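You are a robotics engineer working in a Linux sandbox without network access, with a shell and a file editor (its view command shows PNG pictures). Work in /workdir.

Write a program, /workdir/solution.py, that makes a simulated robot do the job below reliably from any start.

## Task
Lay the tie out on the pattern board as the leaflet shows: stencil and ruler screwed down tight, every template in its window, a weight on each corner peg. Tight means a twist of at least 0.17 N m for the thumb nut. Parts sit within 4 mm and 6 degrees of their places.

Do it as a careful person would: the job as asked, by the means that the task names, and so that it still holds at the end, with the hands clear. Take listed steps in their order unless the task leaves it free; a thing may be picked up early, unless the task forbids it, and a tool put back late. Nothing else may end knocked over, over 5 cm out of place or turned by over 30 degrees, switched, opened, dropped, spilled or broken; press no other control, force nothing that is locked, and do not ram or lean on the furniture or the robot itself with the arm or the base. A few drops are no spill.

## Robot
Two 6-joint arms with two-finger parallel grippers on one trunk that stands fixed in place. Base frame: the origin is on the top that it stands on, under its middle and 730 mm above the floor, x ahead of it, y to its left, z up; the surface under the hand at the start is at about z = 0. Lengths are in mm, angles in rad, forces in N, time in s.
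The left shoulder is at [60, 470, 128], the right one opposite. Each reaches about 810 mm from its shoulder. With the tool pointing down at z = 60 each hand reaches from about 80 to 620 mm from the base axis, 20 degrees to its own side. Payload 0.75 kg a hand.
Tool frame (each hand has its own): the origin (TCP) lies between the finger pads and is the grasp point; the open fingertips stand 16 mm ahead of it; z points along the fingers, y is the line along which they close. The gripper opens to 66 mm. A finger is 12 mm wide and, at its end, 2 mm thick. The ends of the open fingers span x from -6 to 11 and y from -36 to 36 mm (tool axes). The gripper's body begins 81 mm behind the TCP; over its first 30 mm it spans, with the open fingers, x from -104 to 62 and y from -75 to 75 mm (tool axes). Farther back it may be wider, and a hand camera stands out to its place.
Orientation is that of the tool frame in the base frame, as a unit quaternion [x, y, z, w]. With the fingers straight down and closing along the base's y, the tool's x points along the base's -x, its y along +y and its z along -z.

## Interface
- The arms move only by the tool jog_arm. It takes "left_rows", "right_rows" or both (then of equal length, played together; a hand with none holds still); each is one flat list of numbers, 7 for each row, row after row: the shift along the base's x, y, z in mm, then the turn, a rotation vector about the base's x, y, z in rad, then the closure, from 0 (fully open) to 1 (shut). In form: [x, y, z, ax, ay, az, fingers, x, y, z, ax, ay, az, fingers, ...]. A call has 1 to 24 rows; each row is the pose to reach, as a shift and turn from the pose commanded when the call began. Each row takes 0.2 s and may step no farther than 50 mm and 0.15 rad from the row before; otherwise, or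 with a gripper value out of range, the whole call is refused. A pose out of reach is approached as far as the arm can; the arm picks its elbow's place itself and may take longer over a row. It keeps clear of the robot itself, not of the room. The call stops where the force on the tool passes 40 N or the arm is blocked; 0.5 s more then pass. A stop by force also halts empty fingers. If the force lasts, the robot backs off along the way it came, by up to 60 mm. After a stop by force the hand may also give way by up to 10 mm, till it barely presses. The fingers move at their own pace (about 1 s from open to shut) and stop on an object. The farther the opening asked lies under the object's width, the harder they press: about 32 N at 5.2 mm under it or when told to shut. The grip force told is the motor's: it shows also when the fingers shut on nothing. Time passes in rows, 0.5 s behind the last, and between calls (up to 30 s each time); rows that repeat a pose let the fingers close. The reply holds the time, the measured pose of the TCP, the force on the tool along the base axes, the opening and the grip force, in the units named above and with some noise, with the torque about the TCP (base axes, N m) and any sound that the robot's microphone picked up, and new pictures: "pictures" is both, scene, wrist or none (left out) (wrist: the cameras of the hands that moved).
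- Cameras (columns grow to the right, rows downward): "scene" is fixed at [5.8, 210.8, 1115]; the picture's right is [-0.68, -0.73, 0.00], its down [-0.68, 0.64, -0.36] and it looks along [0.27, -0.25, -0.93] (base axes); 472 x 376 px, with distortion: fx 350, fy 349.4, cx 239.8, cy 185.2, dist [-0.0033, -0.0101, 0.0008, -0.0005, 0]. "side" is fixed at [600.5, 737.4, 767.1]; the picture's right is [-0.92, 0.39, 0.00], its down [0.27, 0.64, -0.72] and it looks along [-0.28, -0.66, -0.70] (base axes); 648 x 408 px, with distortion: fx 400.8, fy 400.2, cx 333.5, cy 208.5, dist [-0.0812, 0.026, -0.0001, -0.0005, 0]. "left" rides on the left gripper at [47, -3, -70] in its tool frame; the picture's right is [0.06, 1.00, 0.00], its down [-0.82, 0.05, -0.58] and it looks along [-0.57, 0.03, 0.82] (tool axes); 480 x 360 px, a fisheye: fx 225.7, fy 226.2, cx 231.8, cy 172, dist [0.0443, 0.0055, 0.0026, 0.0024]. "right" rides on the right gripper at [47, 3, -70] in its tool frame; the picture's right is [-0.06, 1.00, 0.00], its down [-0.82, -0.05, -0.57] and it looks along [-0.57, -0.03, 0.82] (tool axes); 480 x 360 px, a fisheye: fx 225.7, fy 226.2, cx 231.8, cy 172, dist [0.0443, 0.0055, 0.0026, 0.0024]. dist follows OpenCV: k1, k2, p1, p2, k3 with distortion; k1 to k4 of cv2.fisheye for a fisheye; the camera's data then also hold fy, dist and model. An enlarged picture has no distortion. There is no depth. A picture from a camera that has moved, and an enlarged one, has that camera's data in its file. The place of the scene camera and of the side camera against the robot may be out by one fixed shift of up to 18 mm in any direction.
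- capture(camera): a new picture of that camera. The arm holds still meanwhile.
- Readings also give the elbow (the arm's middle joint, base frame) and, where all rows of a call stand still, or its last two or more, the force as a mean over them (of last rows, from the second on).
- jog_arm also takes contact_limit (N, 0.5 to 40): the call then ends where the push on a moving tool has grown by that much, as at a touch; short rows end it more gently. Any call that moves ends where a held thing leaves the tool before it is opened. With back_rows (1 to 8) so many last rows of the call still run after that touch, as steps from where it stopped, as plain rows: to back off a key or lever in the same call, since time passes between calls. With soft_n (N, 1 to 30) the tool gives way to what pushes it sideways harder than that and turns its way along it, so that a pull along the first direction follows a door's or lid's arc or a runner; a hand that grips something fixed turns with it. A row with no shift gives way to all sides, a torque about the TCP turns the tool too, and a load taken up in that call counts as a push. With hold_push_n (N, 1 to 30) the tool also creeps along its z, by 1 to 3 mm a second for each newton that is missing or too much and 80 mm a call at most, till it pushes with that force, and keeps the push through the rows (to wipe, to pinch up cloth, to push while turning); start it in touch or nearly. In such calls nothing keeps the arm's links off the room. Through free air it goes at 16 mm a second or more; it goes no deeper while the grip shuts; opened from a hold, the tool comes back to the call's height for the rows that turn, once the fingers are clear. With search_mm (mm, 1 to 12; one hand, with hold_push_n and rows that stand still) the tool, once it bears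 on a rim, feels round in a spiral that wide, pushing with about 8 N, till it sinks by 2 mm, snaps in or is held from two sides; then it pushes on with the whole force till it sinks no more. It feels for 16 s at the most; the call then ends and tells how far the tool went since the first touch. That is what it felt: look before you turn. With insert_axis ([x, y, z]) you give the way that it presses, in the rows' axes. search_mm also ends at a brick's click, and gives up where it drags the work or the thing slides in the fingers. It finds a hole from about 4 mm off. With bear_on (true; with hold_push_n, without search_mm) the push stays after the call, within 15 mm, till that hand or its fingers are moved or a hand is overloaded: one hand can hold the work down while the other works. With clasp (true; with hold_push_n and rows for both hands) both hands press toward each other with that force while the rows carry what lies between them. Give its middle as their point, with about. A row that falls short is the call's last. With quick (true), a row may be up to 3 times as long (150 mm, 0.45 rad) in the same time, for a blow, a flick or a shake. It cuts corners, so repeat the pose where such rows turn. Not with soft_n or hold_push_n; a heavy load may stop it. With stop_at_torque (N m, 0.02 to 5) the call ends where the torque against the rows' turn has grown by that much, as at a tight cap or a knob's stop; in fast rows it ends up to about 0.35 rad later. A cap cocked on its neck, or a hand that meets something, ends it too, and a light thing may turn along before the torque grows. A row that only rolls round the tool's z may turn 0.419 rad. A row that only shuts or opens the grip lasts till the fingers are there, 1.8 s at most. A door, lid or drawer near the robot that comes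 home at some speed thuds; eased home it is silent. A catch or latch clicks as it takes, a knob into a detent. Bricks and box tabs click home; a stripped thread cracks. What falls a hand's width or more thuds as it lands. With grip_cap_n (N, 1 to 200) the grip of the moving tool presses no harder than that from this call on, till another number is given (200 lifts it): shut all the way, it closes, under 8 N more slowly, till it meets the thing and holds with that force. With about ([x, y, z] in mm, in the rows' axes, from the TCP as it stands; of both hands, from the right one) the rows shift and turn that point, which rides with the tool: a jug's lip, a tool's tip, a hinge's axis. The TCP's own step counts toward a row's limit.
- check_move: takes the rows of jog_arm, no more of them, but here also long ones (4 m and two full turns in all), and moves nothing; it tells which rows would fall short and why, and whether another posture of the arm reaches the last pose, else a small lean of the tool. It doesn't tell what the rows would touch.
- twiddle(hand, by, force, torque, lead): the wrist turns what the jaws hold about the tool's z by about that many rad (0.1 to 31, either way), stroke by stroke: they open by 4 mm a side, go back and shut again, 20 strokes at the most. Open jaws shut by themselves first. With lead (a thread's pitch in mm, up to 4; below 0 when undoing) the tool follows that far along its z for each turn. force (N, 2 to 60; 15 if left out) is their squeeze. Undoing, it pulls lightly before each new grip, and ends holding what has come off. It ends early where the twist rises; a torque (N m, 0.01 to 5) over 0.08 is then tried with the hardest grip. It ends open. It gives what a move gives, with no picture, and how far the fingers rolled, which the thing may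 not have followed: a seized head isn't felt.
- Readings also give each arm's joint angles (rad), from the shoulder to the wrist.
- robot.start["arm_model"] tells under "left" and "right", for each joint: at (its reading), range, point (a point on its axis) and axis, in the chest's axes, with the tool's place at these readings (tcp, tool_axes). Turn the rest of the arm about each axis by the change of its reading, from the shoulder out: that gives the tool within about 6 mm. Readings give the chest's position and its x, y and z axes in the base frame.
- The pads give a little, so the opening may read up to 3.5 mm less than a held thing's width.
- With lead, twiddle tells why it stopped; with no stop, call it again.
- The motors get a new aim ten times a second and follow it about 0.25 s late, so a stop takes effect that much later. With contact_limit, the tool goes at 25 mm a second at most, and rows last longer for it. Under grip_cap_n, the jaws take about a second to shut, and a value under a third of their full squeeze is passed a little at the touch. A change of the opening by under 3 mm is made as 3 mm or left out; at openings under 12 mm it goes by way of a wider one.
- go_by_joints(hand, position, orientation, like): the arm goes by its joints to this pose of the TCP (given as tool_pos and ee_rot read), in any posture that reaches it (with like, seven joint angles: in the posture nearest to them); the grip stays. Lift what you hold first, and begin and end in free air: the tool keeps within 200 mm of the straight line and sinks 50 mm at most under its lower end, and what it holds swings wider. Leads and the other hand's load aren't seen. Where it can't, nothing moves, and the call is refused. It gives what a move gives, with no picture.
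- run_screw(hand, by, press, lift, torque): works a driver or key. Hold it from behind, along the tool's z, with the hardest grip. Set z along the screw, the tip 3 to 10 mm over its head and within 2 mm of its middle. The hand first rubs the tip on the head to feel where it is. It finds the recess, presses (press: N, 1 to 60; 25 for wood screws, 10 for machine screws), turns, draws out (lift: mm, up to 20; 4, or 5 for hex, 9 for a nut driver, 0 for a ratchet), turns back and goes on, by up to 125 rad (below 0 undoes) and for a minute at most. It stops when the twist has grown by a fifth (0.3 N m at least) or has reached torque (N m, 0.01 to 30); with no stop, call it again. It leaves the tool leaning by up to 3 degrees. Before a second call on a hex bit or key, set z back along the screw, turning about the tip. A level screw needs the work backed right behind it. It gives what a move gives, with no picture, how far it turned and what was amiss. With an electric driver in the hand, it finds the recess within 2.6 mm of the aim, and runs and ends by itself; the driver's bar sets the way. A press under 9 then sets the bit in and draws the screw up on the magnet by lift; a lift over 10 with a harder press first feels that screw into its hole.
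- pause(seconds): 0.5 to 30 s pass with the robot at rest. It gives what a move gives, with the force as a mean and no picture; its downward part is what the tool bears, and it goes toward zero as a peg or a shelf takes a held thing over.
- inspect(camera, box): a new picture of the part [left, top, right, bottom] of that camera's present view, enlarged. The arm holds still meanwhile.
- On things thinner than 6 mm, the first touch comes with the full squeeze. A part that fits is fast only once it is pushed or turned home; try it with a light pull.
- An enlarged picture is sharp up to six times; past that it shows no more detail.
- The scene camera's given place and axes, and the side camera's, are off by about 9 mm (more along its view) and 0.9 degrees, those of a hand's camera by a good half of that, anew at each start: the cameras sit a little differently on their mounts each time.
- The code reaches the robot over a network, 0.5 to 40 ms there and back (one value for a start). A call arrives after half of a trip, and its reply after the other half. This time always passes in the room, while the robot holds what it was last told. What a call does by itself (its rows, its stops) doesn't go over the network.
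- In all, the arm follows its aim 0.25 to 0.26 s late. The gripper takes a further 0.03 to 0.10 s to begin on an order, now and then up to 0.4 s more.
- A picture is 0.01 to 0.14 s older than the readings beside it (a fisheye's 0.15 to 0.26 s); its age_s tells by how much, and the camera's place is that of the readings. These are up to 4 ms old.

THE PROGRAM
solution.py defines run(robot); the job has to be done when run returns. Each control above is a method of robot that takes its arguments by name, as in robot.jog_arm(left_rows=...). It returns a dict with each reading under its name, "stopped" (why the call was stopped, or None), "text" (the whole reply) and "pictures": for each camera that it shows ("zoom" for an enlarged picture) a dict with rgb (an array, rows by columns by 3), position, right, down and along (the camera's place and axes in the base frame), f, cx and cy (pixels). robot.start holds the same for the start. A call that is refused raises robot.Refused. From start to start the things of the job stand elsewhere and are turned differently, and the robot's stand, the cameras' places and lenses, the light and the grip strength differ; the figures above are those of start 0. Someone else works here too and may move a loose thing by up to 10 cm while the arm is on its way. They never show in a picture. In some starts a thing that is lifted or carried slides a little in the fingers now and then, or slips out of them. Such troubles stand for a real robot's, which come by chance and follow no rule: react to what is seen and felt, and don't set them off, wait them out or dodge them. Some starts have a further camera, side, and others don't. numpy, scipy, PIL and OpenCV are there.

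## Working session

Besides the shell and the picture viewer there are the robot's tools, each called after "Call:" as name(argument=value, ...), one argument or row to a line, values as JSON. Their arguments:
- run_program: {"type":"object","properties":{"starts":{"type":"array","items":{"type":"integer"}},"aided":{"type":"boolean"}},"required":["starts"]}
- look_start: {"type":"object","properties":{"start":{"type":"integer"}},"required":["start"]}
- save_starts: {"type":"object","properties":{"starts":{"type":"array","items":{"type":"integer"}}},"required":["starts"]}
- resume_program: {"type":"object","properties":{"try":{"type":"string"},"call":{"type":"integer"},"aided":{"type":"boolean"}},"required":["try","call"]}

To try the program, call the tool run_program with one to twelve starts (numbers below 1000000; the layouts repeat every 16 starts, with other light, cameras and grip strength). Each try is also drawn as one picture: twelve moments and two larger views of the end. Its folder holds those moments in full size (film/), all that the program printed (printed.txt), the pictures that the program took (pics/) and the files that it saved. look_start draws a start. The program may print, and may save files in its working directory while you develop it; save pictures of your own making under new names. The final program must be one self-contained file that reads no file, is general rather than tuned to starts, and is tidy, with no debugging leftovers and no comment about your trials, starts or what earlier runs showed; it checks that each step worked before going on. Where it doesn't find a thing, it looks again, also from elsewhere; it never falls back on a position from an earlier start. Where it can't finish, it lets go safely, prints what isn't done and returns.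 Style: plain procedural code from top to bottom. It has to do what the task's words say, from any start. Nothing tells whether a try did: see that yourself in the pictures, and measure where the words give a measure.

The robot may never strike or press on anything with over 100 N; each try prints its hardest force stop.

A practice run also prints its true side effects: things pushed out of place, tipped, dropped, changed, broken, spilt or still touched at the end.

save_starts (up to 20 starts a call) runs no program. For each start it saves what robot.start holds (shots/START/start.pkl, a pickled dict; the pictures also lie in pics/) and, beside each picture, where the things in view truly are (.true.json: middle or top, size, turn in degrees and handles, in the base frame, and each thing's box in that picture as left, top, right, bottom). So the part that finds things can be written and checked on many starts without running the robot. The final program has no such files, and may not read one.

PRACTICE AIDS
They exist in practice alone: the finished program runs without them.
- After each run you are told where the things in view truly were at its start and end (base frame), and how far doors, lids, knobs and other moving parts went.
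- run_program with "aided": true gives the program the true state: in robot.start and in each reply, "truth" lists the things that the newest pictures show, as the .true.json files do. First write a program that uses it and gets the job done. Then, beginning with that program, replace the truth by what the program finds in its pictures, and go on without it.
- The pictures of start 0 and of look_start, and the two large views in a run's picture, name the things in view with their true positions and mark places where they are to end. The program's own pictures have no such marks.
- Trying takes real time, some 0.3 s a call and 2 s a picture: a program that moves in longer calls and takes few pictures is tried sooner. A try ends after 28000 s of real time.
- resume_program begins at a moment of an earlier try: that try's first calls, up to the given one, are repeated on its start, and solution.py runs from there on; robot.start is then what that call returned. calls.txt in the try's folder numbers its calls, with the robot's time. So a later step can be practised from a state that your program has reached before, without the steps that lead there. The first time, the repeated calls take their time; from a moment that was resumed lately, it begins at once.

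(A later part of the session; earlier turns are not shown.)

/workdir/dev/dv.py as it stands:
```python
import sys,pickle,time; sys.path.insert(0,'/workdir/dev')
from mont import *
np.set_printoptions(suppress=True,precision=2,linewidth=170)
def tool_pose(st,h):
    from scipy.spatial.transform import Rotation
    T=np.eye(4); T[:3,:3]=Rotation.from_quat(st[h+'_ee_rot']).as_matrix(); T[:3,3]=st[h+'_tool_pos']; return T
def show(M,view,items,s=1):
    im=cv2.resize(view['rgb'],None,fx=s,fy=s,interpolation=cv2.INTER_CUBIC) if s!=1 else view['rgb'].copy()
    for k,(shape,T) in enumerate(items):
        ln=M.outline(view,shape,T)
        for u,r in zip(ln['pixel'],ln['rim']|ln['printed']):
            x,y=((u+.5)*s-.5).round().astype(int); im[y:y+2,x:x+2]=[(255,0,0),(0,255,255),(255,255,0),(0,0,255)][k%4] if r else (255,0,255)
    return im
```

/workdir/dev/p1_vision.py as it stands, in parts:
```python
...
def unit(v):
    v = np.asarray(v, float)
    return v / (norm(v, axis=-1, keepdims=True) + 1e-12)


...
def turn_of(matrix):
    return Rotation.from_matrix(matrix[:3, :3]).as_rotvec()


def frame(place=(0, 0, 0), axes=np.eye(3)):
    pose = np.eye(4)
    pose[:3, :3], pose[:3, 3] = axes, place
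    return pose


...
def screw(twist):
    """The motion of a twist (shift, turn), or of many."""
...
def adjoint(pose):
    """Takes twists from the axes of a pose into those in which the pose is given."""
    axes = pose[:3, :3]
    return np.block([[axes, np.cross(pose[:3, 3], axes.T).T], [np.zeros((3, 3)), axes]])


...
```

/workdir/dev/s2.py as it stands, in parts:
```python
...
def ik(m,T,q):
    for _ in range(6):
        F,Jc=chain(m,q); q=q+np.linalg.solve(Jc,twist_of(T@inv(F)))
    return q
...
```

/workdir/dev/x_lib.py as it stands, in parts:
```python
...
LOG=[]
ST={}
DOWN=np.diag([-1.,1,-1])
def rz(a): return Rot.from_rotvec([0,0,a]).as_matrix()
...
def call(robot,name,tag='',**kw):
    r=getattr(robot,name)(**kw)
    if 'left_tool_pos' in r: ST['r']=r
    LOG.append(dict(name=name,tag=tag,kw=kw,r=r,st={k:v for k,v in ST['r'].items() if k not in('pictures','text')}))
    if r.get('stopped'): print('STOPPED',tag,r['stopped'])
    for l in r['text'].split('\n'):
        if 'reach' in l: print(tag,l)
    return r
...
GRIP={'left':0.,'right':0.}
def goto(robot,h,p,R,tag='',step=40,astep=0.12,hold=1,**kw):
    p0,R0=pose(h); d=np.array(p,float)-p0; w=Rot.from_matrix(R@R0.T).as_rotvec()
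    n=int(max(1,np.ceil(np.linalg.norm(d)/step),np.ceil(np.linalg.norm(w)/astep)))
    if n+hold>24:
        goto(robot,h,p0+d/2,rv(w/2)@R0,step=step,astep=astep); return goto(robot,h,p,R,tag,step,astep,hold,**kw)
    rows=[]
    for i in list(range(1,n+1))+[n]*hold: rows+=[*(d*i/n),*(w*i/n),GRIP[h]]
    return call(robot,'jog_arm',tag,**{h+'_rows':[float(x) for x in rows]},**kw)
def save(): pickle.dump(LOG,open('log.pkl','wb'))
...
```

```bash
cd /workdir && cat > dev/e4.py <<'E'

import pickle
J=[0,1,3,4,5,6]
def model(am):
    a=unit(np.array(am['axis'])[J]); p=np.array(am['point'])[J]+[0,0,128]
    u,_,v=np.linalg.svd(np.array(am['tool_axes']).T)
    return dict(tw=np.c_[np.cross(p,a),a],at=np.array(am['at'])[J],T=frame(np.array(am['tcp'])+[0,0,128],u@v))
def chain(m,q):
    S=screw(m['tw']*(q-m['at'])[:,None]); T=np.eye(4); Jc=[]
    for k in range(6): Jc.append(adjoint(T)@m['tw'][k]); T=T@S[k]
    return T@m['T'],np.array(Jc).T
def run(robot):
    ST['r']=robot.start
    LOG.append(dict(name='start',tag='start',kw={},r={k:v for k,v in robot.start.items() if k!='pictures'},st={k:v for k,v in robot.start.items() if k!='pictures'}))
    h='right'; m=model(robot.start['arm_model'][h])
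    goto(robot,'left',[330,420,220],DOWN)
    for P in ([400,-60,90],[330,-300,90]):
        goto(robot,h,P,rz(0.5)@DOWN); goto(robot,h,P,rz(0.5)@DOWN)
        for k in range(3): call(robot,'pause','pause',seconds=1)
        qc=np.array(ST['r'][h+'_joint angles'])[J]
        for j,st in enumerate([3,3,3,8,5,5]):
            for s in [1]*7+[-1]*14+[1]*10+[-1]*3:
                qn=qc.copy(); qn[j]+=s*st/1000; A=chain(m,qc)[0]; B=chain(m,qn)[0]; qc=qn
                call(robot,'jog_arm','sweep%d %d'%(j,s*st),**{h+'_rows':[float(x) for x in [*(B[:3,3]-A[:3,3]),*turn_of(B@inv(A)),0]]*2})
    save()
E
cat dev/p1_vision.py dev/x_lib.py dev/e4.py > solution.py; python3 -c "import solution"
```

```text
(no output)
```

Call:
run_program(
  starts=[4,9],
)

```text
start 4: the program ran to its end; ended at 394 s after 419 calls; force stops 0; side effects: none; picture: runs/007_start4/film.png
truly, at the start (base frame, mm): pattern board middle [395.0, -10.0, 28.0], turned -90.0 degrees; tie stencil middle [385.0, 374.0, 21.0], turned 90.0 degrees; guide ruler middle [230.0, -10.0, 20.0], turned -90.0 degrees; knot template middle [405.0, -357.0, 21.0], turned 32.0 degrees; upper blade template middle [504.0, -268.0, 21.0], turned -78.0 degrees; middle blade template middle [310.0, -408.0, 21.0], turned -80.0 degrees; lower blade template middle [310.0, -260.0, 21.0], turned -100.0 degrees; tip template middle [407.0, -444.0, 21.0], turned -105.0 degrees; collar template middle [524.0, -335.0, 19.0], turned 21.0 degrees; collar template middle [391.0, -265.0, 21.0], turned -75.0 degrees; pattern weight middle [228.0, 175.0, 20.0], turned -90.0 degrees; pattern weight middle [228.0, -195.0, 20.0], turned -90.0 degrees; pattern weight middle [228.0, -285.0, 20.0], turned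 -90.0 degrees; pattern weight middle [228.0, -375.0, 20.0], turned -90.0 degrees; thumb nut middle [81.0, 293.0, 8.0], turned 171.0 degrees; thumb nut middle [261.0, 390.0, 17.0], turned 60.0 degrees
truly, at the end (base frame, mm): pattern board middle [395.0, -10.0, 28.0], turned -90.0 degrees; tie stencil middle [385.0, 374.0, 21.0], turned 90.0 degrees; guide ruler middle [230.0, -10.0, 20.0], turned -90.0 degrees; knot template middle [476.0, -408.0, 21.0], turned 38.0 degrees; upper blade template middle [504.0, -268.0, 21.0], turned -78.0 degrees; middle blade template middle [310.0, -408.0, 21.0], turned -80.0 degrees; lower blade template middle [310.0, -260.0, 21.0], turned -100.0 degrees; tip template middle [407.0, -444.0, 21.0], turned -105.0 degrees; collar template middle [524.0, -335.0, 19.0], turned 21.0 degrees; collar template middle [391.0, -265.0, 21.0], turned -75.0 degrees; pattern weight middle [228.0, 175.0, 20.0], turned -90.0 degrees; pattern weight middle [228.0, -195.0, 20.0], turned -90.0 degrees; pattern weight middle [228.0, -285.0, 20.0], turned -90.0 degrees; pattern weight middle [228.0, -375.0, 20.0], turned -90.0 degrees; thumb nut middle [81.0, 293.0, 8.0], turned 171.0 degrees; thumb nut middle [261.0, 390.0, 17.0], turned 60.0 degrees

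start 9: the program ran to its end; ended at 405 s after 419 calls; force stops 0; side effects: none; picture: runs/007_start9/film.png
truly, at the start (base frame, mm): pattern board middle [398.0, 12.0, 28.0], turned -90.0 degrees; tie stencil middle [382.0, 405.0, 21.0], turned 54.0 degrees; guide ruler middle [233.0, 11.0, 20.0], turned -90.0 degrees; knot template middle [372.0, -317.0, 21.0], turned 5.0 degrees; upper blade template middle [474.0, -240.0, 21.0], turned -105.0 degrees; middle blade template middle [371.0, -416.0, 21.0], turned 144.0 degrees; lower blade template middle [315.0, -239.0, 21.0], turned -100.0 degrees; tip template middle [504.0, -406.0, 21.0], turned 27.0 degrees; collar template middle [480.0, -313.0, 21.0], turned -110.0 degrees; collar template middle [407.0, -231.0, 21.0], turned -25.0 degrees; pattern weight middle [230.0, 196.0, 20.0], turned -90.0 degrees; pattern weight middle [233.0, -174.0, 20.0], turned -90.0 degrees; pattern weight middle [233.0, -264.0, 20.0], turned -90.0 degrees; pattern weight middle [234.0, -354.0, 20.0], turned -90.0 degrees; thumb nut middle [147.0, 328.0, 8.0], turned 40.0 degrees; thumb nut middle [187.0, 413.0, 17.0], turned -58.0 degrees
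truly, at the end (base frame, mm): pattern board middle [398.0, 12.0, 28.0], turned -90.0 degrees; tie stencil middle [382.0, 405.0, 21.0], turned 54.0 degrees; guide ruler middle [233.0, 11.0, 20.0], turned -90.0 degrees; knot template middle [372.0, -317.0, 21.0], turned 5.0 degrees; upper blade template middle [474.0, -240.0, 21.0], turned -105.0 degrees; middle blade template middle [371.0, -416.0, 21.0], turned 144.0 degrees; lower blade template middle [315.0, -239.0, 21.0], turned -100.0 degrees; tip template middle [504.0, -406.0, 21.0], turned 27.0 degrees; collar template middle [480.0, -313.0, 21.0], turned -110.0 degrees; collar template middle [407.0, -231.0, 21.0], turned -25.0 degrees; pattern weight middle [230.0, 196.0, 20.0], turned -90.0 degrees; pattern weight middle [233.0, -174.0, 20.0], turned -90.0 degrees; pattern weight middle [233.0, -264.0, 20.0], turned -90.0 degrees; pattern weight middle [234.0, -354.0, 20.0], turned -90.0 degrees; thumb nut middle [147.0, 328.0, 8.0], turned 40.0 degrees; thumb nut middle [187.0, 413.0, 17.0], turned -58.0 degrees
```

```bash
cd /workdir && cat > dev/s3.py <<'E'
from s2 import *
np.set_printoptions(precision=1,linewidth=250)
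for run in('007_start4','007_start9'):
    L=pickle.load(open(f'runs/{run}/log.pkl','rb')); h='right'; m=model(L[0]['r']['arm_model'][h])
    Q=[ik(m,tool_pose(e['st'],h),np.array(e['st'][h+'_joint angles'])[J]) for e in L]
    print([ (e['st'][h+'_tool_pos']) for e in L if e['tag']=='pause'])
    idx=[i for i,e in enumerate(L) if e['tag'].startswith('sweep')]
    for b in range(12):
        I=idx[b*34:b*34+34]; j=b%6; c=np.cumsum([int(L[i]['tag'].split()[1]) for i in I])
        q=np.array([Q[i]-Q[I[0]-1] for i in I])*1000
        if b%6==0: print('cmd',c)
        print(run,'j',j+1,'lag',' '.join('%.1f'%x for x in c-q[:,j]),'| others',np.ptp(q,axis=0))
E
python3 dev/s3.py
```

```text
[[399.6, -59.6, 90.0], [399.8, -59.5, 90.1], [399.8, -59.3, 90.1], [329.4, -299.9, 91.7], [329.3, -300.1, 91.6], [329.2, -300.2, 91.5]]
cmd [  3   6   9  12  15  18  21  18  15  12   9   6   3   0  -3  -6  -9 -12 -15 -18 -21 -18 -15 -12  -9  -6  -3   0   3   6   9   6   3   0]
007_start4 j 1 lag 2.9 1.2 1.9 1.8 1.3 1.1 2.8 -0.8 -3.8 -6.8 -9.6 -8.7 -8.0 -9.9 -9.6 -8.7 -9.5 -8.6 -7.8 -7.5 -7.2 -3.7 -0.7 2.1 2.9 0.5 1.8 2.7 1.8 3.0 2.8 -0.4 -4.0 -6.9 | others [33.1  6.3  7.8  6.8 16.2  8.9]
007_start4 j 2 lag 3.3 4.2 7.1 6.4 7.6 10.7 6.2 3.3 -0.4 -2.7 -5.0 -9.1 -12.1 -16.0 -17.2 -20.0 -23.4 -18.1 -21.6 -23.9 -22.4 -19.4 -16.1 -12.2 -10.4 -7.0 -3.4 -0.6 2.7 5.6 2.1 -2.5 -3.5 -7.0 | others [ 2.3 16.3 14.2  9.  21.9  3.3]
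007_start4 j 3 lag 3.0 0.8 4.2 4.7 -1.3 -5.4 -3.1 -6.6 -4.1 -3.2 -1.2 -1.9 -5.7 -7.8 -8.6 -12.9 -10.3 -2.3 -5.9 -5.0 -2.5 2.6 0.9 6.7 9.4 -2.9 0.3 3.6 4.8 4.7 8.8 5.3 2.0 -0.1 | others [ 2.   4.2 45.2  5.  17.6  2.3]
007_start4 j 4 lag 4.0 -0.1 2.3 7.4 2.8 4.9 5.7 -2.3 -5.6 -2.4 -1.0 2.2 -5.8 -1.4 -0.0 -8.0 -4.3 -1.5 0.2 -5.8 -6.9 2.7 4.7 -1.1 2.5 5.6 5.6 1.2 6.4 0.6 5.3 -2.7 -4.2 0.3 | others [  1.4   4.    6.9 101.   13.3   3.7]
007_start4 j 5 lag -6.5 -0.0 1.5 -4.7 -0.3 -8.3 -3.6 -8.5 -5.2 -10.5 -3.1 -12.1 -7.4 -7.5 -6.2 -11.0 -3.1 -8.1 -2.7 -7.4 -2.7 2.3 1.0 6.0 -1.2 4.4 -1.3 6.0 -1.3 2.4 -3.6 -10.5 -5.5 -10.5 | others [ 1.6  3.3  7.   5.2 70.9  1.9]
007_start4 j 6 lag 1.6 6.6 6.5 6.5 6.8 6.9 6.1 1.1 -4.0 -7.0 -12.6 -3.7 -6.5 -11.5 -6.2 -11.2 -4.3 -9.1 -4.5 -9.5 -14.5 -9.5 -4.4 0.8 0.8 5.8 1.2 3.7 5.0 9.8 3.0 -2.5 -5.3 -10.3 | others [ 2.1  3.9  7.9  7.2 15.3 49.8]
cmd [  3   6   9  12  15  18  21  18  15  12   9   6   3   0  -3  -6  -9 -12 -15 -18 -21 -18 -15 -12  -9  -6  -3   0   3   6   9   6   3   0]
007_start4 j 1 lag 3.5 7.0 9.8 11.5 12.4 13.6 11.9 8.9 5.9 2.9 0.2 1.2 1.2 -1.5 -1.0 0.3 1.7 -0.5 1.4 -0.7 -0.6 2.7 5.5 8.5 10.5 12.5 13.1 11.6 11.1 13.4 12.0 9.0 6.0 3.0 | others [29.8  2.3  3.1  1.5  7.1  4.1]
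007_start4 j 2 lag 3.2 5.6 6.6 9.3 4.4 6.1 4.8 2.2 -1.1 -4.1 -6.9 -10.7 -7.6 -10.4 -12.9 -13.0 -10.4 -13.1 -11.6 -10.2 -11.9 -8.7 -5.5 -2.3 0.9 2.5 4.2 8.4 9.5 3.8 5.0 2.0 -1.0 -4.3 | others [ 3.3 26.5  3.4  6.5 10.9  6.7]
007_start4 j 3 lag 1.6 5.1 -0.7 1.2 -0.0 3.9 3.9 0.6 -1.9 -4.9 -8.1 -7.5 -9.8 -7.8 -6.7 -6.4 -7.9 -9.2 -8.8 -4.4 -7.9 -4.0 -2.0 -0.5 2.6 2.4 -0.3 1.2 5.0 4.7 -2.6 -4.7 -6.4 -8.5 | others [ 2.5  3.6 31.5  8.8 14.1  4.7]
007_start4 j 4 lag 2.2 0.9 3.1 0.4 2.0 -2.1 4.3 -5.2 -3.9 -1.0 0.1 -6.4 -5.1 -6.6 -1.8 -1.2 -0.6 -8.7 -8.1 -6.1 -4.8 -4.6 3.4 4.2 0.1 0.9 1.8 2.7 5.7 0.1 3.1 -4.9 -5.2 -3.3 | others [  2.6   1.9   9.9 104.4  10.6   8.4]
007_start4 j 5 lag -2.4 -5.4 0.0 -1.6 -4.4 0.6 2.5 -5.2 -2.5 -7.5 -3.4 -8.7 -12.0 -9.0 -10.0 -12.2 -10.9 -8.8 -4.3 -9.3 -7.4 -2.1 -3.1 -5.3 -3.5 -8.8 -3.8 -8.6 -3.6 -7.9 -2.9 -8.3 -10.0 -8.4 | others [ 2.3  2.8  3.2  6.  63.1  4.4]
007_start4 j 6 lag 5.0 6.1 8.7 5.6 4.3 5.3 8.4 -1.0 -5.8 -8.4 -13.4 -6.3 -11.4 -6.0 -11.0 -3.4 -8.4 -11.4 -6.7 -14.2 -6.6 -1.6 -0.2 4.8 3.3 4.9 5.4 4.7 7.3 -2.0 3.0 -2.0 -6.8 -7.9 | others [ 1.7  1.3  1.8  2.8  3.1 59.4]
[[400.2, -59.6, 89.4], [400.3, -59.5, 89.4], [400.4, -59.4, 89.4], [329.5, -300.1, 92.0], [329.6, -300.1, 91.9], [329.5, -300.3, 91.8]]
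cmd [  3   6   9  12  15  18  21  18  15  12   9   6   3   0  -3  -6  -9 -12 -15 -18 -21 -18 -15 -12  -9  -6  -3   0   3   6   9   6   3   0]
007_start9 j 1 lag 2.9 5.4 4.9 4.8 5.7 8.1 5.8 3.3 0.4 -2.4 -4.4 -0.9 -0.7 -2.2 -3.4 -2.8 -3.3 -6.0 -4.7 -3.9 -4.1 -1.0 1.4 4.2 7.8 6.5 6.3 5.6 5.0 4.4 5.3 1.8 -0.8 -1.5 | others [32.2  2.8  9.8  6.1 14.5 10.3]
007_start9 j 2 lag 3.5 5.5 9.1 3.8 5.2 9.5 6.9 2.6 -0.7 -4.5 -6.9 -10.6 -12.3 -15.5 -18.7 -19.8 -23.5 -16.0 -17.6 -23.4 -24.5 -21.2 -18.1 -13.4 -10.9 -5.7 -4.3 -0.9 1.4 4.0 6.9 4.2 0.3 -1.5 | others [ 2.3 17.1 10.3  6.5 17.3  3.4]
007_start9 j 3 lag 0.3 -2.0 -0.8 1.3 -1.0 3.6 1.2 -0.7 -5.1 6.1 1.2 -2.7 -4.4 3.4 -1.5 -0.3 -4.1 -6.0 2.1 0.8 -3.4 -0.4 -0.4 -2.5 0.5 5.5 1.9 5.6 5.5 2.7 5.7 2.5 1.1 -2.5 | others [ 1.1  4.  38.9  4.9 17.3  1.5]
007_start9 j 4 lag 8.0 3.4 7.9 3.4 5.4 0.7 4.7 1.2 3.3 -4.7 0.1 3.4 -3.0 -2.8 2.3 -5.7 -3.2 -1.1 1.0 3.0 -5.0 3.0 5.4 4.5 4.1 7.7 -0.0 3.5 4.3 5.5 0.6 -4.4 -0.6 0.7 | others [  1.9   3.8   8.3 102.3  12.8   3.3]
007_start9 j 5 lag 5.8 -0.2 2.5 8.4 -1.4 3.3 -2.3 -4.8 -5.3 5.4 -4.3 -4.2 -7.9 -2.4 -8.2 3.6 -1.7 -0.6 -1.0 1.0 -4.3 0.9 6.3 12.4 1.4 6.1 2.1 4.0 8.7 11.1 8.0 1.4 -8.8 -0.7 | others [ 1.4  2.9 11.9  6.2 69.7  1.8]
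007_start9 j 6 lag 1.1 6.2 8.4 8.4 10.5 3.7 8.7 3.7 -1.3 -2.9 -7.9 -11.6 -5.9 -9.1 0.2 -3.6 -8.6 -1.1 -6.8 -9.4 -14.4 -9.3 -2.3 1.3 5.9 6.7 11.7 4.3 9.7 1.1 6.2 1.2 -4.2 -4.3 | others [ 1.3  3.4  5.7  6.7 10.3 49. ]
cmd [  3   6   9  12  15  18  21  18  15  12   9   6   3   0  -3  -6  -9 -12 -15 -18 -21 -18 -15 -12  -9  -6  -3   0   3   6   9   6   3   0]
007_start9 j 1 lag 3.1 7.6 9.7 7.4 9.6 12.4 13.6 10.4 7.2 2.8 3.3 2.0 0.4 0.1 2.0 -0.5 -3.0 -2.4 -1.4 -2.4 -1.6 1.5 3.6 6.4 9.5 8.3 5.7 9.7 13.3 9.4 11.5 8.5 5.4 2.6 | others [28.7  3.3  7.4  5.8 12.6 11.6]
007_start9 j 2 lag 2.7 6.5 9.1 11.1 5.3 8.1 8.7 5.0 2.0 -1.6 -4.0 -7.1 -7.6 -9.2 -10.7 -9.9 -12.6 -13.9 -6.6 -9.1 -10.8 -7.8 -4.2 -0.7 2.0 4.3 8.1 8.9 9.8 5.7 9.1 6.0 2.4 -1.5 | others [ 3.  24.9  3.4  5.6 10.8  4.9]
007_start9 j 3 lag 1.6 4.6 2.9 5.5 6.9 4.0 -0.0 -3.2 -6.0 -4.8 -2.9 -5.4 -4.1 -6.7 -8.3 -3.5 -4.7 -6.9 -9.4 -6.6 -5.6 -1.9 -1.3 1.9 4.4 4.0 1.4 5.5 3.6 3.7 1.8 -1.7 -3.1 -5.8 | others [ 2.6  3.5 37.3  9.5 12.6  5.1]
007_start9 j 4 lag 4.3 4.5 4.6 6.1 0.4 7.7 2.1 -1.6 -2.4 -3.3 -1.9 -5.6 3.5 -0.1 -5.3 3.2 -4.8 1.5 -6.5 -2.4 -3.3 6.9 -1.7 6.4 1.5 8.1 4.0 -0.1 4.2 9.4 4.6 -0.1 0.7 -3.0 | others [  2.5   2.4   5.8 108.8  11.8   7.3]
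007_start9 j 5 lag 5.0 12.1 2.5 7.1 3.8 8.9 4.0 -1.0 4.4 -0.6 3.6 -1.8 -2.4 0.1 -2.9 -2.2 -1.0 0.7 -2.8 -0.1 3.4 8.4 7.4 4.4 9.5 6.8 11.8 8.9 9.0 2.7 7.4 2.4 5.0 -0.0 | others [ 1.6  2.4  3.2  7.1 69.4  5.2]
007_start9 j 6 lag 5.0 10.8 0.8 5.8 5.7 -4.1 0.7 -3.6 -5.1 -10.1 -14.8 -5.3 -10.3 1.8 -3.2 -10.6 -15.6 -5.5 -12.1 -7.1 -12.1 -7.4 -1.6 3.4 5.2 10.4 0.7 5.7 9.7 -1.6 4.4 -0.4 -5.5 -1.3 | others [ 1.9  2.2  2.6  8.7  9.3 57.7]
```

```bash
cd /workdir && cat > dev/s3.py <<'E'
from s2 import *
np.set_printoptions(precision=1,linewidth=250)
for run in('007_start4',):
    L=pickle.load(open(f'runs/{run}/log.pkl','rb')); h='right'; m=model(L[0]['r']['arm_model'][h])
    Q=[ik(m,tool_pose(e['st'],h),np.array(e['st'][h+'_joint angles'])[J]) for e in L]
    idx=[i for i,e in enumerate(L) if e['tag'].startswith('sweep')]
    for b in (7,10,11):
        I=idx[b*34:b*34+34]; j=b%6; c=np.cumsum([int(L[i]['tag'].split()[1]) for i in I])
        print('joint',j+1)
        for i,cc in zip(I,c):
            e=L[i]; F,Jc=chain(m,Q[i]); W=np.r_[e['st'][h+'_ft_force'],np.array(e['st'][h+'_wrist_torque'])*1000+np.cross(F[:3,3],e['st'][h+'_ft_force'])]
            print('%4d'%cc,'t %.1f'%(e['st']['time_s']-L[i-1]['st']['time_s']),(Q[i]-Q[I[0]-1])*1000,np.round((np.array(e['st'][h+'_joint angles'])-L[I[0]-1]['st'][h+'_joint angles'])[J]*1000).astype(int),np.round(Jc.T@W/10).astype(int),np.array(e['st'][h+'_tool_pos'])-L[I[0]-1]['st'][h+'_tool_pos'])
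E
python3 dev/s3.py
```

```text
joint 2
   3 t 1.0 [-0.3 -0.2  0.2  0.  -0.  -0.3] [0 0 0 0 0 0] [ 9  4 -9  9 -6  1] [ 0.  -0.1  0. ]
   6 t 0.9 [ 0.2  0.4 -0.  -0.7 -2.2  0.5] [-2  0  0  0 -1  0] [ -1 -21 -24   1   1   0] [ 0.4  0.2 -0.1]
   9 t 0.9 [-0.5  2.4  0.9  0.  -3.3  1.4] [-2  4  0  0 -1  0] [-26 -12   9  -9  14   1] [ 0.3  0.  -1. ]
  12 t 0.9 [-0.2  2.7  0.9 -0.7 -5.5  2. ] [-2  4  0  0 -5 -2] [ 26  -9 -21  20  -4   3] [ 0.7  0.2 -1.1]
  15 t 0.9 [-1.4 10.6  2.   0.6 -4.4  0.2] [-2 11  0  0 -1 -2] [ -2 -20  21   2  19   4] [ 0.  -0.4 -3.9]
  18 t 0.9 [-0.4 11.9  0.5 -0.9 -1.6  1.9] [-2 13  0  0 -1 -2] [-12 -37  -4  -4  18   3] [-0.1 -0.4 -3.9]
  21 t 1.0 [ 0.4 16.2  0.3 -1.7 -1.3  3.1] [-2 16  0  0 -1 -2] [ 40 -19  14  25  22   1] [-0.3 -0.4 -5.2]
  18 t 0.9 [-0.1 15.8  0.7 -1.   0.5  2.2] [-2 16  0  0  2 -2] [10 17 55 11 20  5] [-0.7 -0.7 -5.2]
  15 t 0.9 [-0.3 16.1  0.4 -1.   0.6  2.1] [-2 16  0  0  2 -2] [11 28 57 13 20  4] [-0.6 -0.7 -5.2]
  12 t 0.9 [-1.  16.1  0.3 -0.2 -3.8  1. ] [-2 16  0  0 -3 -2] [-20  14 -19  -8 -18   0] [ 0.2 -0.3 -5.2]
   9 t 0.9 [-1.  15.9  0.2 -0.2 -3.4  1. ] [-2 16  0  0 -3 -2] [  4  17 -13   4 -22   2] [ 0.2 -0.3 -5.1]
   6 t 1.0 [-0.8 16.7 -0.7 -1.1  1.1  1.6] [-2 16  0  0  0 -2] [ -7  24   5   3 -15   6] [-0.3 -0.7 -5.1]
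   3 t 0.9 [-1.9 10.6  0.2 -1.6 -1.9 -1.2] [-2 11  0 -2 -1 -2] [  7  14 -55  12 -40   2] [ 0.4 -0.8 -3.4]
   0 t 0.9 [-1.9 10.4 -0.  -1.6 -1.6 -1.2] [-2 11  0 -2 -1 -2] [ -4   3 -57   6 -41   7] [ 0.4 -0.8 -3.3]
  -3 t 0.9 [-1.5  9.9 -0.1 -1.8  5.4 -0.6] [-2  9  0 -2  4 -2] [-28  49  16 -13 -24   2] [-0.8 -1.4 -3.1]
  -6 t 0.9 [-0.7  7.  -0.5 -3.1  4.8  0.8] [-2  7  0 -2  4 -2] [-10  31 -30  -2 -36   0] [-0.5 -1.2 -2.1]
  -9 t 1.0 [-1.3  1.4  1.3 -3.   2.3  3.9] [-2  4  0 -4  4  3] [ -9  40  -3  -5 -21  -3] [-0.3 -1.3 -0.8]
 -12 t 0.9 [-1.   1.1 -0.6 -5.8  3.2  5.5] [-2  0  0 -5  4  3] [ -7  22 -31  -3 -27   1] [ 0.3 -1.4 -0.2]
 -15 t 0.9 [-1.6 -3.4 -0.1 -5.   2.8  4.6] [-2 -3  0 -5  4  3] [-22  12 -60 -13 -47   0] [ 0.4 -1.4  1.1]
 -18 t 0.9 [-1.4 -7.8 -0.8  0.1  2.3  2.5] [-2 -8  0  0  2  0] [ 23  38   4  15 -15   0] [ 0.3 -0.3  2.7]
 -21 t 0.9 [-1.  -9.1  0.4 -0.6  0.5  3.2] [-2 -8  0  0  2  0] [ 21  50 -33  13 -54   2] [ 0.3 -0.3  2.8]
 -18 t 0.9 [-1.  -9.3  0.2 -0.6  0.9  3.2] [-2 -8  0  0  2  0] [  6  23 -29  11 -34   8] [ 0.3 -0.3  2.9]
 -15 t 1.0 [-0.8 -9.5  0.4 -1.2 -1.1  3.6] [-2 -8  0  0  0  0] [  3   5 -63   7 -38   2] [ 0.6 -0.2  2.9]
 -12 t 0.9 [-2.  -9.7 -0.   0.3 -2.9  1.8] [ -2 -10   0   0  -1   0] [ -6   2 -51   6 -30   5] [1.1 0.  3.1]
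  -9 t 0.9 [-0.7 -9.9  0.5 -1.9 -2.7  4.1] [ -2 -10   0   0  -1   0] [ -6  -2 -22   2  -7   4] [ 0.9 -0.1  3. ]
  -6 t 0.9 [-1.2 -8.5  0.4 -0.6 -0.1  3. ] [-2 -8  0  0  2  0] [-17   7  72  -5  40   4] [ 0.4 -0.3  2.6]
  -3 t 0.9 [-1.5 -7.2 -0.8  0.1  1.7  2.3] [-4 -8  0  0  2  0] [-43 -10  26 -18  24   5] [ 0.4 -0.3  2.5]
   0 t 1.0 [-0.7 -8.4  0.7 -1.2 -2.4  3.7] [-4 -8  0  0  0  0] [ 17 -27 -25  13   0   4] [ 0.7 -0.1  2.5]
   3 t 0.9 [-2.  -6.5 -0.2 -0.5 -1.6  2.2] [-4 -7  0  0 -1  0] [-12   5  14  -1  10   3] [ 0.9 -0.3  2.1]
   6 t 0.9 [-2.9  2.2  0.   0.7 -0.3  0.6] [-4  2  0  0  0  0] [ 29 -33   5  20  17   4] [ 0.4 -0.7 -0.7]
   9 t 0.9 [-2.4  4.  -1.  -0.8  1.4  1.9] [-4  4  0  0  0  0] [-18 -25  25  -8  31   2] [ 0.4 -0.8 -1. ]
   6 t 0.9 [-2.4  4.  -1.  -0.8  1.4  1.9] [-4  4  0  0  0  0] [14 -6 16 13  9  4] [ 0.4 -0.8 -1. ]
   3 t 1.0 [-2.4  4.  -1.  -0.8  1.4  1.9] [-4  4  0  0  0  0] [ 10  -3 -26   6 -12   0] [ 0.4 -0.8 -1. ]
   0 t 0.9 [-2.9  4.3 -1.4 -0.1  3.4  1. ] [-4  4  0  0  2  0] [ 9 11 30 13 12  4] [ 0.2 -1.  -1. ]
joint 5
   5 t 0.9 [ 1.   0.3 -0.8 -2.3  7.4  2.1] [ 0 -2  0  0  5  0] [ 12 -32 -32   8 -12   0] [-1.  -0.7  0.1]
  10 t 0.9 [ 1.   1.  -1.2 -1.8 15.4  1.9] [ 0 -2  1  0 12  0] [  6   4 -27   2 -27   1] [-2.3 -1.4  0. ]
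  15 t 0.9 [ 1.2  0.9 -0.7 -1.8 15.   2. ] [ 0 -2  1  0 12  0] [  7  11 -34   5 -31   3] [-2.4 -1.4 -0.1]
  20 t 0.9 [ 0.9  0.5 -0.6 -1.9 21.6  1.8] [ 0 -2  1  0 19  0] [-15   0 -21  -6 -14   2] [-3.5 -2.2  0. ]
  25 t 1.0 [ 0.4  0.9 -0.6 -1.4 29.4 -0.9] [ 0 -2  1  0 26  0] [-10  -4  17  -7  13   1] [-4.8 -3.1 -0.1]
  30 t 0.9 [ 0.4  0.9 -0.6 -1.4 29.4 -0.9] [ 0 -2  1  0 26  0] [-11 -12 -62  -2 -39   1] [-4.8 -3.1 -0.1]
  35 t 0.9 [-0.4 -0.6  1.6 -0.1 32.5 -2.3] [ 0 -2  1  0 31  0] [-23  20 -15 -10 -22   3] [-5.9 -3.8 -0.2]
  30 t 0.9 [ 0.6  0.7  0.1 -1.5 35.2 -0.6] [ 0 -2  1  0 33  0] [-5 -4 21 -3 10 -1] [-6.  -3.8 -0.2]
  25 t 1.0 [ 0.8  0.8 -0.5 -2.  27.5 -0.2] [ 0 -2  1 -2 24  0] [ 16 -22 -50   8 -14  -4] [-4.5 -2.9 -0.1]
  20 t 0.9 [ 1.   0.5 -0.2 -2.  27.5  0. ] [ 0 -2  1 -2 24  0] [ 18   2 -19  16 -18   3] [-4.6 -2.9 -0.1]
  15 t 0.9 [ 0.4 -0.   1.1 -2.6 18.4 -0.3] [ 0 -2  1 -2 17  0] [-17  -6  16  -5  20   1] [-3.3 -2.4 -0.3]
  10 t 0.9 [ 0.6 -0.4  1.3 -2.6 18.7 -0.1] [ 0 -2  1 -2 19  0] [-1  0  8  5 -1  3] [-3.4 -2.4 -0.2]
   5 t 0.9 [ 1.   0.2  0.5 -3.2 17.   0.6] [ 0 -2  1 -2 16  0] [-10 -27  -6   1  13   2] [-2.9 -2.1 -0.2]
   0 t 0.9 [ 0.8 -0.2  0.6 -3.8  9.   0.7] [ 0 -2  1 -3  7  0] [-38  -1  -7 -20  -1   0] [-1.5 -1.4 -0.1]
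  -5 t 1.0 [-0.  -0.1  0.1 -3.   5.  -0.6] [ 0 -2  1 -3  3  0] [22 -8  0  7  8 -7] [-0.6 -1.   0. ]
 -10 t 0.9 [ 1.7  1.3 -1.6  0.7  2.2  1.4] [ 0 -2  1  2 -2  0] [18 -5 27  3 24 -2] [-0.3  0.6  0. ]
 -15 t 0.9 [ 0.9 -0.3 -0.   0.8 -4.1  0.5] [ 0 -2  1  2 -7  0] [ -9   1 -10  -6  -2  -2] [0.5 0.8 0.1]
 -20 t 0.9 [  0.9   0.2   0.2   0.9 -11.2   0.4] [  0  -2   1   2 -14   0] [26 -7  6 22 12  4] [ 1.6  1.5 -0.1]
 -25 t 1.0 [  1.4  -1.4   1.3  -0.3 -20.7   1.5] [  0  -2   1   2 -21   0] [  8  -9 -46   9 -20   4] [3.  2.3 0.2]
 -30 t 0.9 [  1.4  -1.4   1.3  -0.3 -20.7   1.5] [  0  -2   1   2 -21   0] [12 16 48 10 25 -1] [3.  2.3 0.2]
 -35 t 0.9 [  1.1   0.7  -0.4  -0.1 -27.6   1.1] [  0  -2   1   2 -30   0] [ -8   1 -29   2 -15   4] [4.6 3.2 0. ]
 -30 t 0.9 [  1.1   0.9  -0.2  -0.1 -27.9   1.1] [  0  -2   1   2 -30   0] [ 10 -47 -67   1 -17  -5] [ 4.6  3.2 -0.1]
 -25 t 0.9 [  1.    0.4   0.6  -0.3 -21.9   1.1] [  0  -2   1   2 -25   0] [  2 -21 -24   2  -8   2] [ 3.4  2.4 -0.2]
 -20 t 1.0 [  1.1   0.3  -0.2  -0.4 -14.7   1.3] [  0  -2   1   2 -18   0] [  0   2 -15  -2 -13  -3] [2.4 1.8 0. ]
 -15 t 0.9 [  0.7   0.6   0.1   1.  -11.5   0.2] [  0  -2   1   2 -14   0] [-26   6 -10 -11 -14   2] [ 1.7  1.5 -0.2]
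 -10 t 0.9 [-0.6  0.7 -0.1  2.2 -1.2 -1.6] [ 0 -2  1  2 -4  0] [29 46 59 21 12  3] [ 0.1  0.3 -0.2]
  -5 t 0.9 [-0.6  0.7 -0.1  2.2 -1.2 -1.6] [ 0 -2  1  2 -4  0] [-16  28  10  -8 -11   0] [ 0.1  0.3 -0.2]
   0 t 0.9 [ 1.2 -0.4  0.   0.5  8.6  0.9] [ 0 -2  1  2  5  0] [  4  42  22   4 -13  -1] [-1.7 -0.5  0.1]
   5 t 1.0 [ 1.2 -0.4  0.   0.5  8.6  0.9] [ 0 -2  1  2  5  0] [-12  20 -10  -1 -19   2] [-1.7 -0.5  0.1]
  10 t 0.9 [-0.2 -0.4  0.8  1.7 17.9 -0.9] [ 0 -2  1  2 17  0] [-13  21  48  -5  16   3] [-3.4 -1.8 -0.1]
  15 t 0.9 [-0.2 -0.4  0.8  1.7 17.9 -0.9] [ 0 -2  1  2 17  0] [12 -3 -7  8 -8  0] [-3.4 -1.8 -0.1]
  10 t 0.9 [-0.2 -0.5  0.6  1.7 18.3 -0.9] [ 0 -2  1  2 17  0] [25  9  6 14 -4  0] [-3.4 -1.8  0. ]
   5 t 0.9 [ 0.1 -0.  -0.4  0.4 15.   0. ] [ 0 -2  1  0 14  0] [ 19  -4 -16  11  -5  -2] [-2.5 -1.4  0.1]
   0 t 1.0 [ 0.4  0.4 -0.5  0.5  8.4 -1.8] [ 0 -2  1  0  5  0] [ -5 -40 -56   0  -8   1] [-1.4 -0.6  0. ]
joint 6
   5 t 0.9 [0. 0. 0. 0. 0. 0.] [0 0 0 0 0 0] [-25 -35 -56  -8 -14   4] [0. 0. 0.]
  10 t 0.9 [-0.  -0.   0.   0.  -0.   3.9] [0 0 0 0 0 4] [-38  20  20 -22   5  -2] [0. 0. 0.]
  15 t 0.9 [ 0.  -0.   0.  -0.  -0.   6.3] [0 0 0 0 0 7] [-19   2  23 -14  16  -5] [0. 0. 0.]
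  20 t 0.9 [-0.2  0.2 -0.3 -0.   0.  14.4] [ 0  0  0  0  0 13] [ -4 -12   6  -6  12  -4] [0.1 0.  0. ]
  25 t 0.9 [-0.2  0.2 -0.3 -0.  -0.  20.7] [ 0  0  0  0  0 20] [ 5 -6 28 -3 21 -6] [0.1 0.  0. ]
  30 t 1.0 [-0.1  0.6 -0.8 -0.   0.1 24.7] [ 0  0  0  0  0 23] [ 6 10 74 -3 45 -5] [0.2 0.1 0. ]
  35 t 0.9 [-0.1  0.5 -0.9 -0.   0.4 26.6] [ 0  0  0  0  0 27] [30  1 43 17 27 -3] [0.2 0.1 0.1]
  30 t 0.9 [-0.1  0.5 -0.9 -0.   0.4 31. ] [ 0  0  0  0  0 30] [ 17 -11  -9   7   5  -3] [0.2 0.1 0.1]
  25 t 0.9 [-0.2  0.7 -1.2 -0.   0.4 30.8] [ 0  0 -1  0  0 30] [-21  12  12 -11   1   0] [0.3 0.1 0.1]
  20 t 0.9 [-0.2  0.7 -1.2 -0.   0.4 28.4] [ 0  0 -1  0  0 27] [17 16  2 24 -3  9] [0.3 0.1 0.1]
  15 t 1.0 [-0.2  0.7 -1.2 -0.   0.4 28.4] [ 0  0 -1  0  0 27] [-1 11  8  3  0  4] [0.3 0.1 0.1]
  10 t 0.9 [-0.2  0.9 -1.1 -0.   0.1 16.3] [ 0  0  0  0  0 16] [ 14  27  -2  15 -15   4] [0.3 0.1 0. ]
   5 t 0.9 [-0.1  0.6 -0.8 -0.   0.1 16.4] [ 0  0  0  0  0 16] [-16  -1  -7   2  -1   8] [0.2 0.1 0. ]
   0 t 0.9 [-0.3  0.5 -0.6 -0.   0.1  6. ] [0 0 0 0 0 4] [-13  27  24   0   2   6] [0.2 0.  0. ]
  -5 t 0.9 [-0.3  0.5 -0.6 -0.   0.1  6. ] [0 0 0 0 0 4] [ 11  -1 -11  17  -6   5] [0.2 0.  0. ]
 -10 t 0.9 [-0.3  0.5 -0.6  0.   0.1 -6.6] [ 0  0  0  0  0 -7] [-25  26 -27  -8 -32   5] [0.2 0.  0. ]
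 -15 t 1.0 [-0.3  0.5 -0.6  0.   0.1 -6.6] [ 0  0  0  0  0 -7] [ -3  -7 -25   7 -11   5] [0.2 0.  0. ]
 -20 t 0.9 [-0.3  0.5 -0.6  0.   0.1 -8.6] [ 0  0  0  0  0 -8] [ -2 -17  49   6  42   5] [0.2 0.  0. ]
 -25 t 0.9 [ -0.1  -0.4   0.4  -0.6  -1.9 -18.3] [  0   0   0   0   0 -21] [-40 -11  10 -14  12   8] [0.3 0.  0. ]
 -30 t 0.9 [  1.3   0.2  -0.2  -2.8  -1.3 -15.8] [  0   0  -1   0   0 -21] [ 15 -18  34  15  33   5] [0.3 0.1 0. ]
 -35 t 0.9 [  1.3   0.2  -0.2  -2.8  -1.2 -28.4] [  0   0  -1   0   0 -31] [12 -3 -9 12 -1  6] [0.3 0.1 0. ]
 -30 t 1.0 [  1.3   0.2  -0.2  -2.8  -1.2 -28.4] [  0   0  -1   0   0 -31] [-6  4 16  2 10  3] [0.3 0.1 0. ]
 -25 t 0.9 [  0.9   0.9  -1.1  -2.2   0.8 -24.8] [  0   0  -1   0   2 -28] [ -6  28   6  -2 -13  -1] [0.2 0.  0. ]
 -20 t 0.9 [  0.9   0.8  -1.3  -2.2   1.2 -24.8] [  0   0  -1   0   2 -28] [ 2 -3 -4 -3 -7 -6] [0.2 0.  0.1]
 -15 t 0.9 [  1.2  -0.4   0.1  -2.8  -1.  -18.3] [  0   0  -1   0   2 -21] [  6 -18   5  -1  15  -4] [0.2 0.  0.1]
 -10 t 0.9 [  0.6   0.7  -0.9  -2.2   0.8 -14.9] [  0   0  -1   0   2 -17] [-5  4 -8 -7 -8 -6] [ 0.2 -0.1  0. ]
  -5 t 1.0 [  1.   -0.4   0.5  -2.8  -1.4 -10.4] [  0   0   0   0   2 -14] [ -5 -22 -39  -2  -8  -1] [ 0.2 -0.1  0. ]
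   0 t 0.9 [ 0.6  0.7 -0.9 -2.2  0.7 -4.7] [ 0  0  0  0  2 -7] [  1 -27 -46  -6 -14  -5] [ 0.2 -0.1  0. ]
   5 t 0.9 [ 0.6  0.7 -0.9 -2.2  0.7 -2.3] [ 0  0  0  0  2 -3] [-16  -2  -3  -7   0   0] [ 0.2 -0.1  0. ]
  10 t 0.9 [ 0.8  0.4 -0.5 -2.2  0.7 12. ] [0 0 0 0 2 9] [-15 -17 -32  -9 -14  -4] [ 0.1 -0.1  0. ]
  15 t 1.0 [ 0.8  0.4 -0.5 -2.2  0.7 12. ] [ 0  0  0 -2  0  9] [ 5 12  4 -1  2 -6] [ 0.1 -0.1  0. ]
  10 t 0.9 [ 0.8  0.4 -0.5 -2.2  0.7 12. ] [ 0  0  0 -2  0  9] [ 2  4 12 -2  9 -4] [ 0.1 -0.1  0. ]
   5 t 0.9 [ 0.6  0.7 -0.8 -2.2  0.7 11.8] [ 0  0  0 -2  0  9] [ 11 -10  37   6  33  -1] [ 0.2 -0.1  0. ]
   0 t 0.9 [ 0.6  0.7 -0.9 -2.2  0.7  7.9] [ 0  0  0 -2  0  7] [-23 -21  34  -7  35   4] [ 0.2 -0.1  0. ]
```

```bash
cd /workdir && cat > dev/e5.py <<'E'

def show(r,h,t):
    print(t,r['time_s'],r[h+'_tool_pos'],r[h+'_ee_rot'],r[h+'_ft_force'],r['stopped'] or '')
def run(robot):
    ST['r']=robot.start
    h='right'
    goto(robot,'left',[330,420,220],DOWN)
    P=[130,-60,70]
    goto(robot,h,[250,-100,150],rz(1.2)@DOWN)
    GRIP[h]=1
    goto(robot,h,P,rz(1.2)@DOWN); goto(robot,h,P,rz(1.2)@DOWN)
    for k in range(10): show(robot.jog_arm(right_rows=[0,0,0,0,0,0,1]),h,'zero')
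    for k in range(6): show(robot.jog_arm(right_rows=[0,0,0,0,0,0,1]*8),h,'zero8')
    for k in range(10): show(robot.jog_arm(right_rows=[0.05*(-1)**k,0,0,0,0,0,1]),h,'tiny')
    for k in range(10): show(robot.jog_arm(right_rows=[0,0,0,0,0,0.05*(-1)**k,1]*2),h,'roll')
    r=robot.jog_arm(right_rows=sum([[0,0,-4*i,0,0,0,1] for i in range(1,18)],[]),contact_limit=3); show(r,h,'touch'); print(r['text'])
    for k in range(8): show(robot.jog_arm(right_rows=[0,0,-3,0,0,0,1]*3),h,'press')
    for k in range(8): show(robot.jog_arm(right_rows=[3,0,0,0,0,0,1]*3),h,'drag')
    for k in range(10): show(robot.jog_arm(right_rows=[0,0,3,0,0,0,1]*3),h,'unpress')
    r=robot.jog_arm(right_rows=[0,0,0,0,0,0,1]*10,hold_push_n=3); show(r,h,'hold'); print(r['text'])
    for k in range(4): show(robot.jog_arm(right_rows=[0,0,0,0,0,0,1]*3),h,'after')
    for k in range(6): show(robot.jog_arm(right_rows=[0,0,3,0,0,0,1]*3),h,'unpress')
E
cat dev/x_lib.py dev/e5.py > solution.py; python3 -c "import solution"
```

```text
(no output)
```

Call:
run_program(
  starts=[0],
  aided=true,
)

```text
start 0: the program ran to its end; ended at 91 s after 78 calls; force stops 1, the hardest at 44 N; side effects: none; picture: runs/008_start0/film.png
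truly, at the start (base frame, mm): pattern board middle [395.0, -10.0, 28.0], turned -90.0 degrees; tie stencil middle [427.0, 365.0, 21.0], turned -124.0 degrees; guide ruler middle [230.0, -10.0, 20.0], turned -90.0 degrees; knot template middle [510.0, -437.0, 21.0], turned -137.0 degrees; upper blade template middle [452.0, -275.0, 21.0], turned -176.0 degrees; middle blade template middle [303.0, -459.0, 19.0], turned 18.0 degrees; lower blade template middle [310.0, -260.0, 21.0], turned -100.0 degrees; tip template middle [408.0, -424.0, 21.0], turned -114.0 degrees; collar template middle [474.0, -335.0, 21.0], turned -110.0 degrees; collar template middle [391.0, -265.0, 21.0], turned -75.0 degrees; pattern weight middle [228.0, 175.0, 20.0], turned -90.0 degrees; pattern weight middle [228.0, -195.0, 20.0], turned -90.0 degrees; pattern weight middle [228.0, -285.0, 20.0], turned -90.0 degrees; pattern weight middle [228.0, -375.0, 20.0], turned -90.0 degrees; thumb nut middle [106.0, 351.0, 8.0], turned -86.0 degrees; thumb nut middle [212.0, 418.0, 17.0], turned -103.0 degrees
truly, at the end (base frame, mm): pattern board middle [395.0, -10.0, 28.0], turned -90.0 degrees; tie stencil middle [427.0, 365.0, 21.0], turned -124.0 degrees; guide ruler middle [230.0, -10.0, 20.0], turned -90.0 degrees; knot template middle [510.0, -437.0, 21.0], turned -137.0 degrees; upper blade template middle [452.0, -275.0, 21.0], turned -176.0 degrees; middle blade template middle [303.0, -459.0, 19.0], turned 18.0 degrees; lower blade template middle [310.0, -260.0, 21.0], turned -100.0 degrees; tip template middle [408.0, -424.0, 21.0], turned -114.0 degrees; collar template middle [474.0, -335.0, 21.0], turned -110.0 degrees; collar template middle [391.0, -265.0, 21.0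], turned -75.0 degrees; pattern weight middle [228.0, 175.0, 20.0], turned -90.0 degrees; pattern weight middle [228.0, -195.0, 20.0], turned -90.0 degrees; pattern weight middle [228.0, -285.0, 20.0], turned -90.0 degrees; pattern weight middle [228.0, -375.0, 20.0], turned -90.0 degrees; thumb nut middle [106.0, 351.0, 8.0], turned -86.0 degrees; thumb nut middle [212.0, 418.0, 17.0], turned -103.0 degrees
.0, 0.0] [-0.8, -1.3, -0.6] 
unpress 69.5 [150.3, -61.8, 18.3] [-0.566, 0.824, -0.002, -0.003] [-1.3, -0.5, -1.9] 
unpress 70.6 [150.3, -62.1, 19.7] [-0.566, 0.824, -0.004, -0.004] [1.4, -1.0, -1.7] 
unpress 71.7 [150.6, -61.9, 21.8] [-0.566, 0.824, -0.005, -0.005] [-0.8, -0.3, -2.4] 
unpress 72.8 [150.9, -61.3, 24.4] [-0.566, 0.824, -0.005, -0.005] [-0.5, 0.2, -1.7] 
unpress 74.0 [150.8, -61.5, 27.9] [-0.566, 0.825, -0.005, -0.006] [0.5, -0.4, -2.2] 
unpress 75.1 [150.6, -61.7, 31.5] [-0.566, 0.825, -0.005, -0.005] [-0.8, -0.3, -2.8] 
unpress 76.2 [150.9, -61.3, 34.1] [-0.566, 0.825, -0.005, -0.005] [-1.0, 0.0, -2.4] 
unpress 77.3 [150.9, -61.3, 37.2] [-0.566, 0.825, -0.005, -0.005] [0.5, 0.2, -2.3] 
hold 79.8 [152.6, -54.2, 32.8] [-0.566, 0.824, 0.007, 0.007] [0.0, 0.4, 1.1] 
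time_s: 79.8
left_tool_pos: [327.9, 423.1, 226.1]
left_ee_rot: [-0.001, 1.0, -0.011, -0.003]
left_ft_force: [0.3, 0.1, -0.1]
left_mean force: [0.1, -0.03, 0.15]
left_wrist_torque: [0.0, 0.02, 0.01]
left_gripper_width: 66.0
left_grasp_force: 0.0
left_joint angles: [0.157, -0.286, 0.0, 1.88, 0.023, 1.55, 0.157]
left_elbow: [33.0, 474.1, 433.2]
right_tool_pos: [152.6, -54.2, 32.8]
right_ee_rot: [-0.566, 0.824, 0.007, 0.007]
right_ft_force: [0.0, 0.4, 1.1]
right_mean force: [-0.11, 0.33, 0.0]
right_wrist_torque: [-0.06, -0.01, 0.01]
right_gripper_width: 0.0
right_grasp_force: 0.1
right_joint angles: [1.351, 0.372, 0.0, 1.737, 0.002, 1.014, 0.147]
right_elbow: [95.8, -309.9, 386.1]
right joints allow a turn about the tool's z of: [2.793, -3.142]
chest position: [0.0, -0.1, 128.0]
chest axes: [[1.0, 0.0, 0.0], [0.0, 1.0, 0.0], [0.0, 0.0, 1.0]]
stops so far: 1, the hardest at 44 N
after 81.0 [152.6, -54.3, 32.5] [-0.566, 0.824, 0.007, 0.007] [0.2, 0.4, 0.9] 
after 82.1 [152.6, -54.4, 32.3] [-0.566, 0.824, 0.007, 0.007] [-0.4, -1.0, 1.3] 
after 83.2 [152.6, -54.5, 32.1] [-0.566, 0.825, 0.006, 0.006] [-0.7, 1.0, 0.7] 
after 84.3 [152.6, -54.7, 31.9] [-0.566, 0.825, 0.006, 0.006] [-1.2, 0.8, 0.3] 
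unpress 85.5 [152.5, -55.8, 31.8] [-0.566, 0.824, 0.005, 0.004] [0.2, 0.5, -0.1] 
unpress 86.6 [152.1, -57.7, 31.8] [-0.566, 0.825, 0.002, 0.001] [-1.7, 0.0, -0.1] 
unpress 87.7 [151.8, -59.1, 32.0] [-0.566, 0.825, -0.001, -0.002] [-0.7, -0.1, -1.7] 
unpress 88.8 [151.5, -60.6, 32.4] [-0.566, 0.825, -0.004, -0.005] [0.8, 0.4, -2.8] 
unpress 90.0 [151.3, -60.6, 35.0] [-0.566, 0.825, -0.005, -0.005] [0.4, 0.1, -2.1] 
unpress 91.1 [151.5, -60.7, 38.2] [-0.566, 0.825, -0.005, -0.005] [-0.3, 0.1, -1.3]
```

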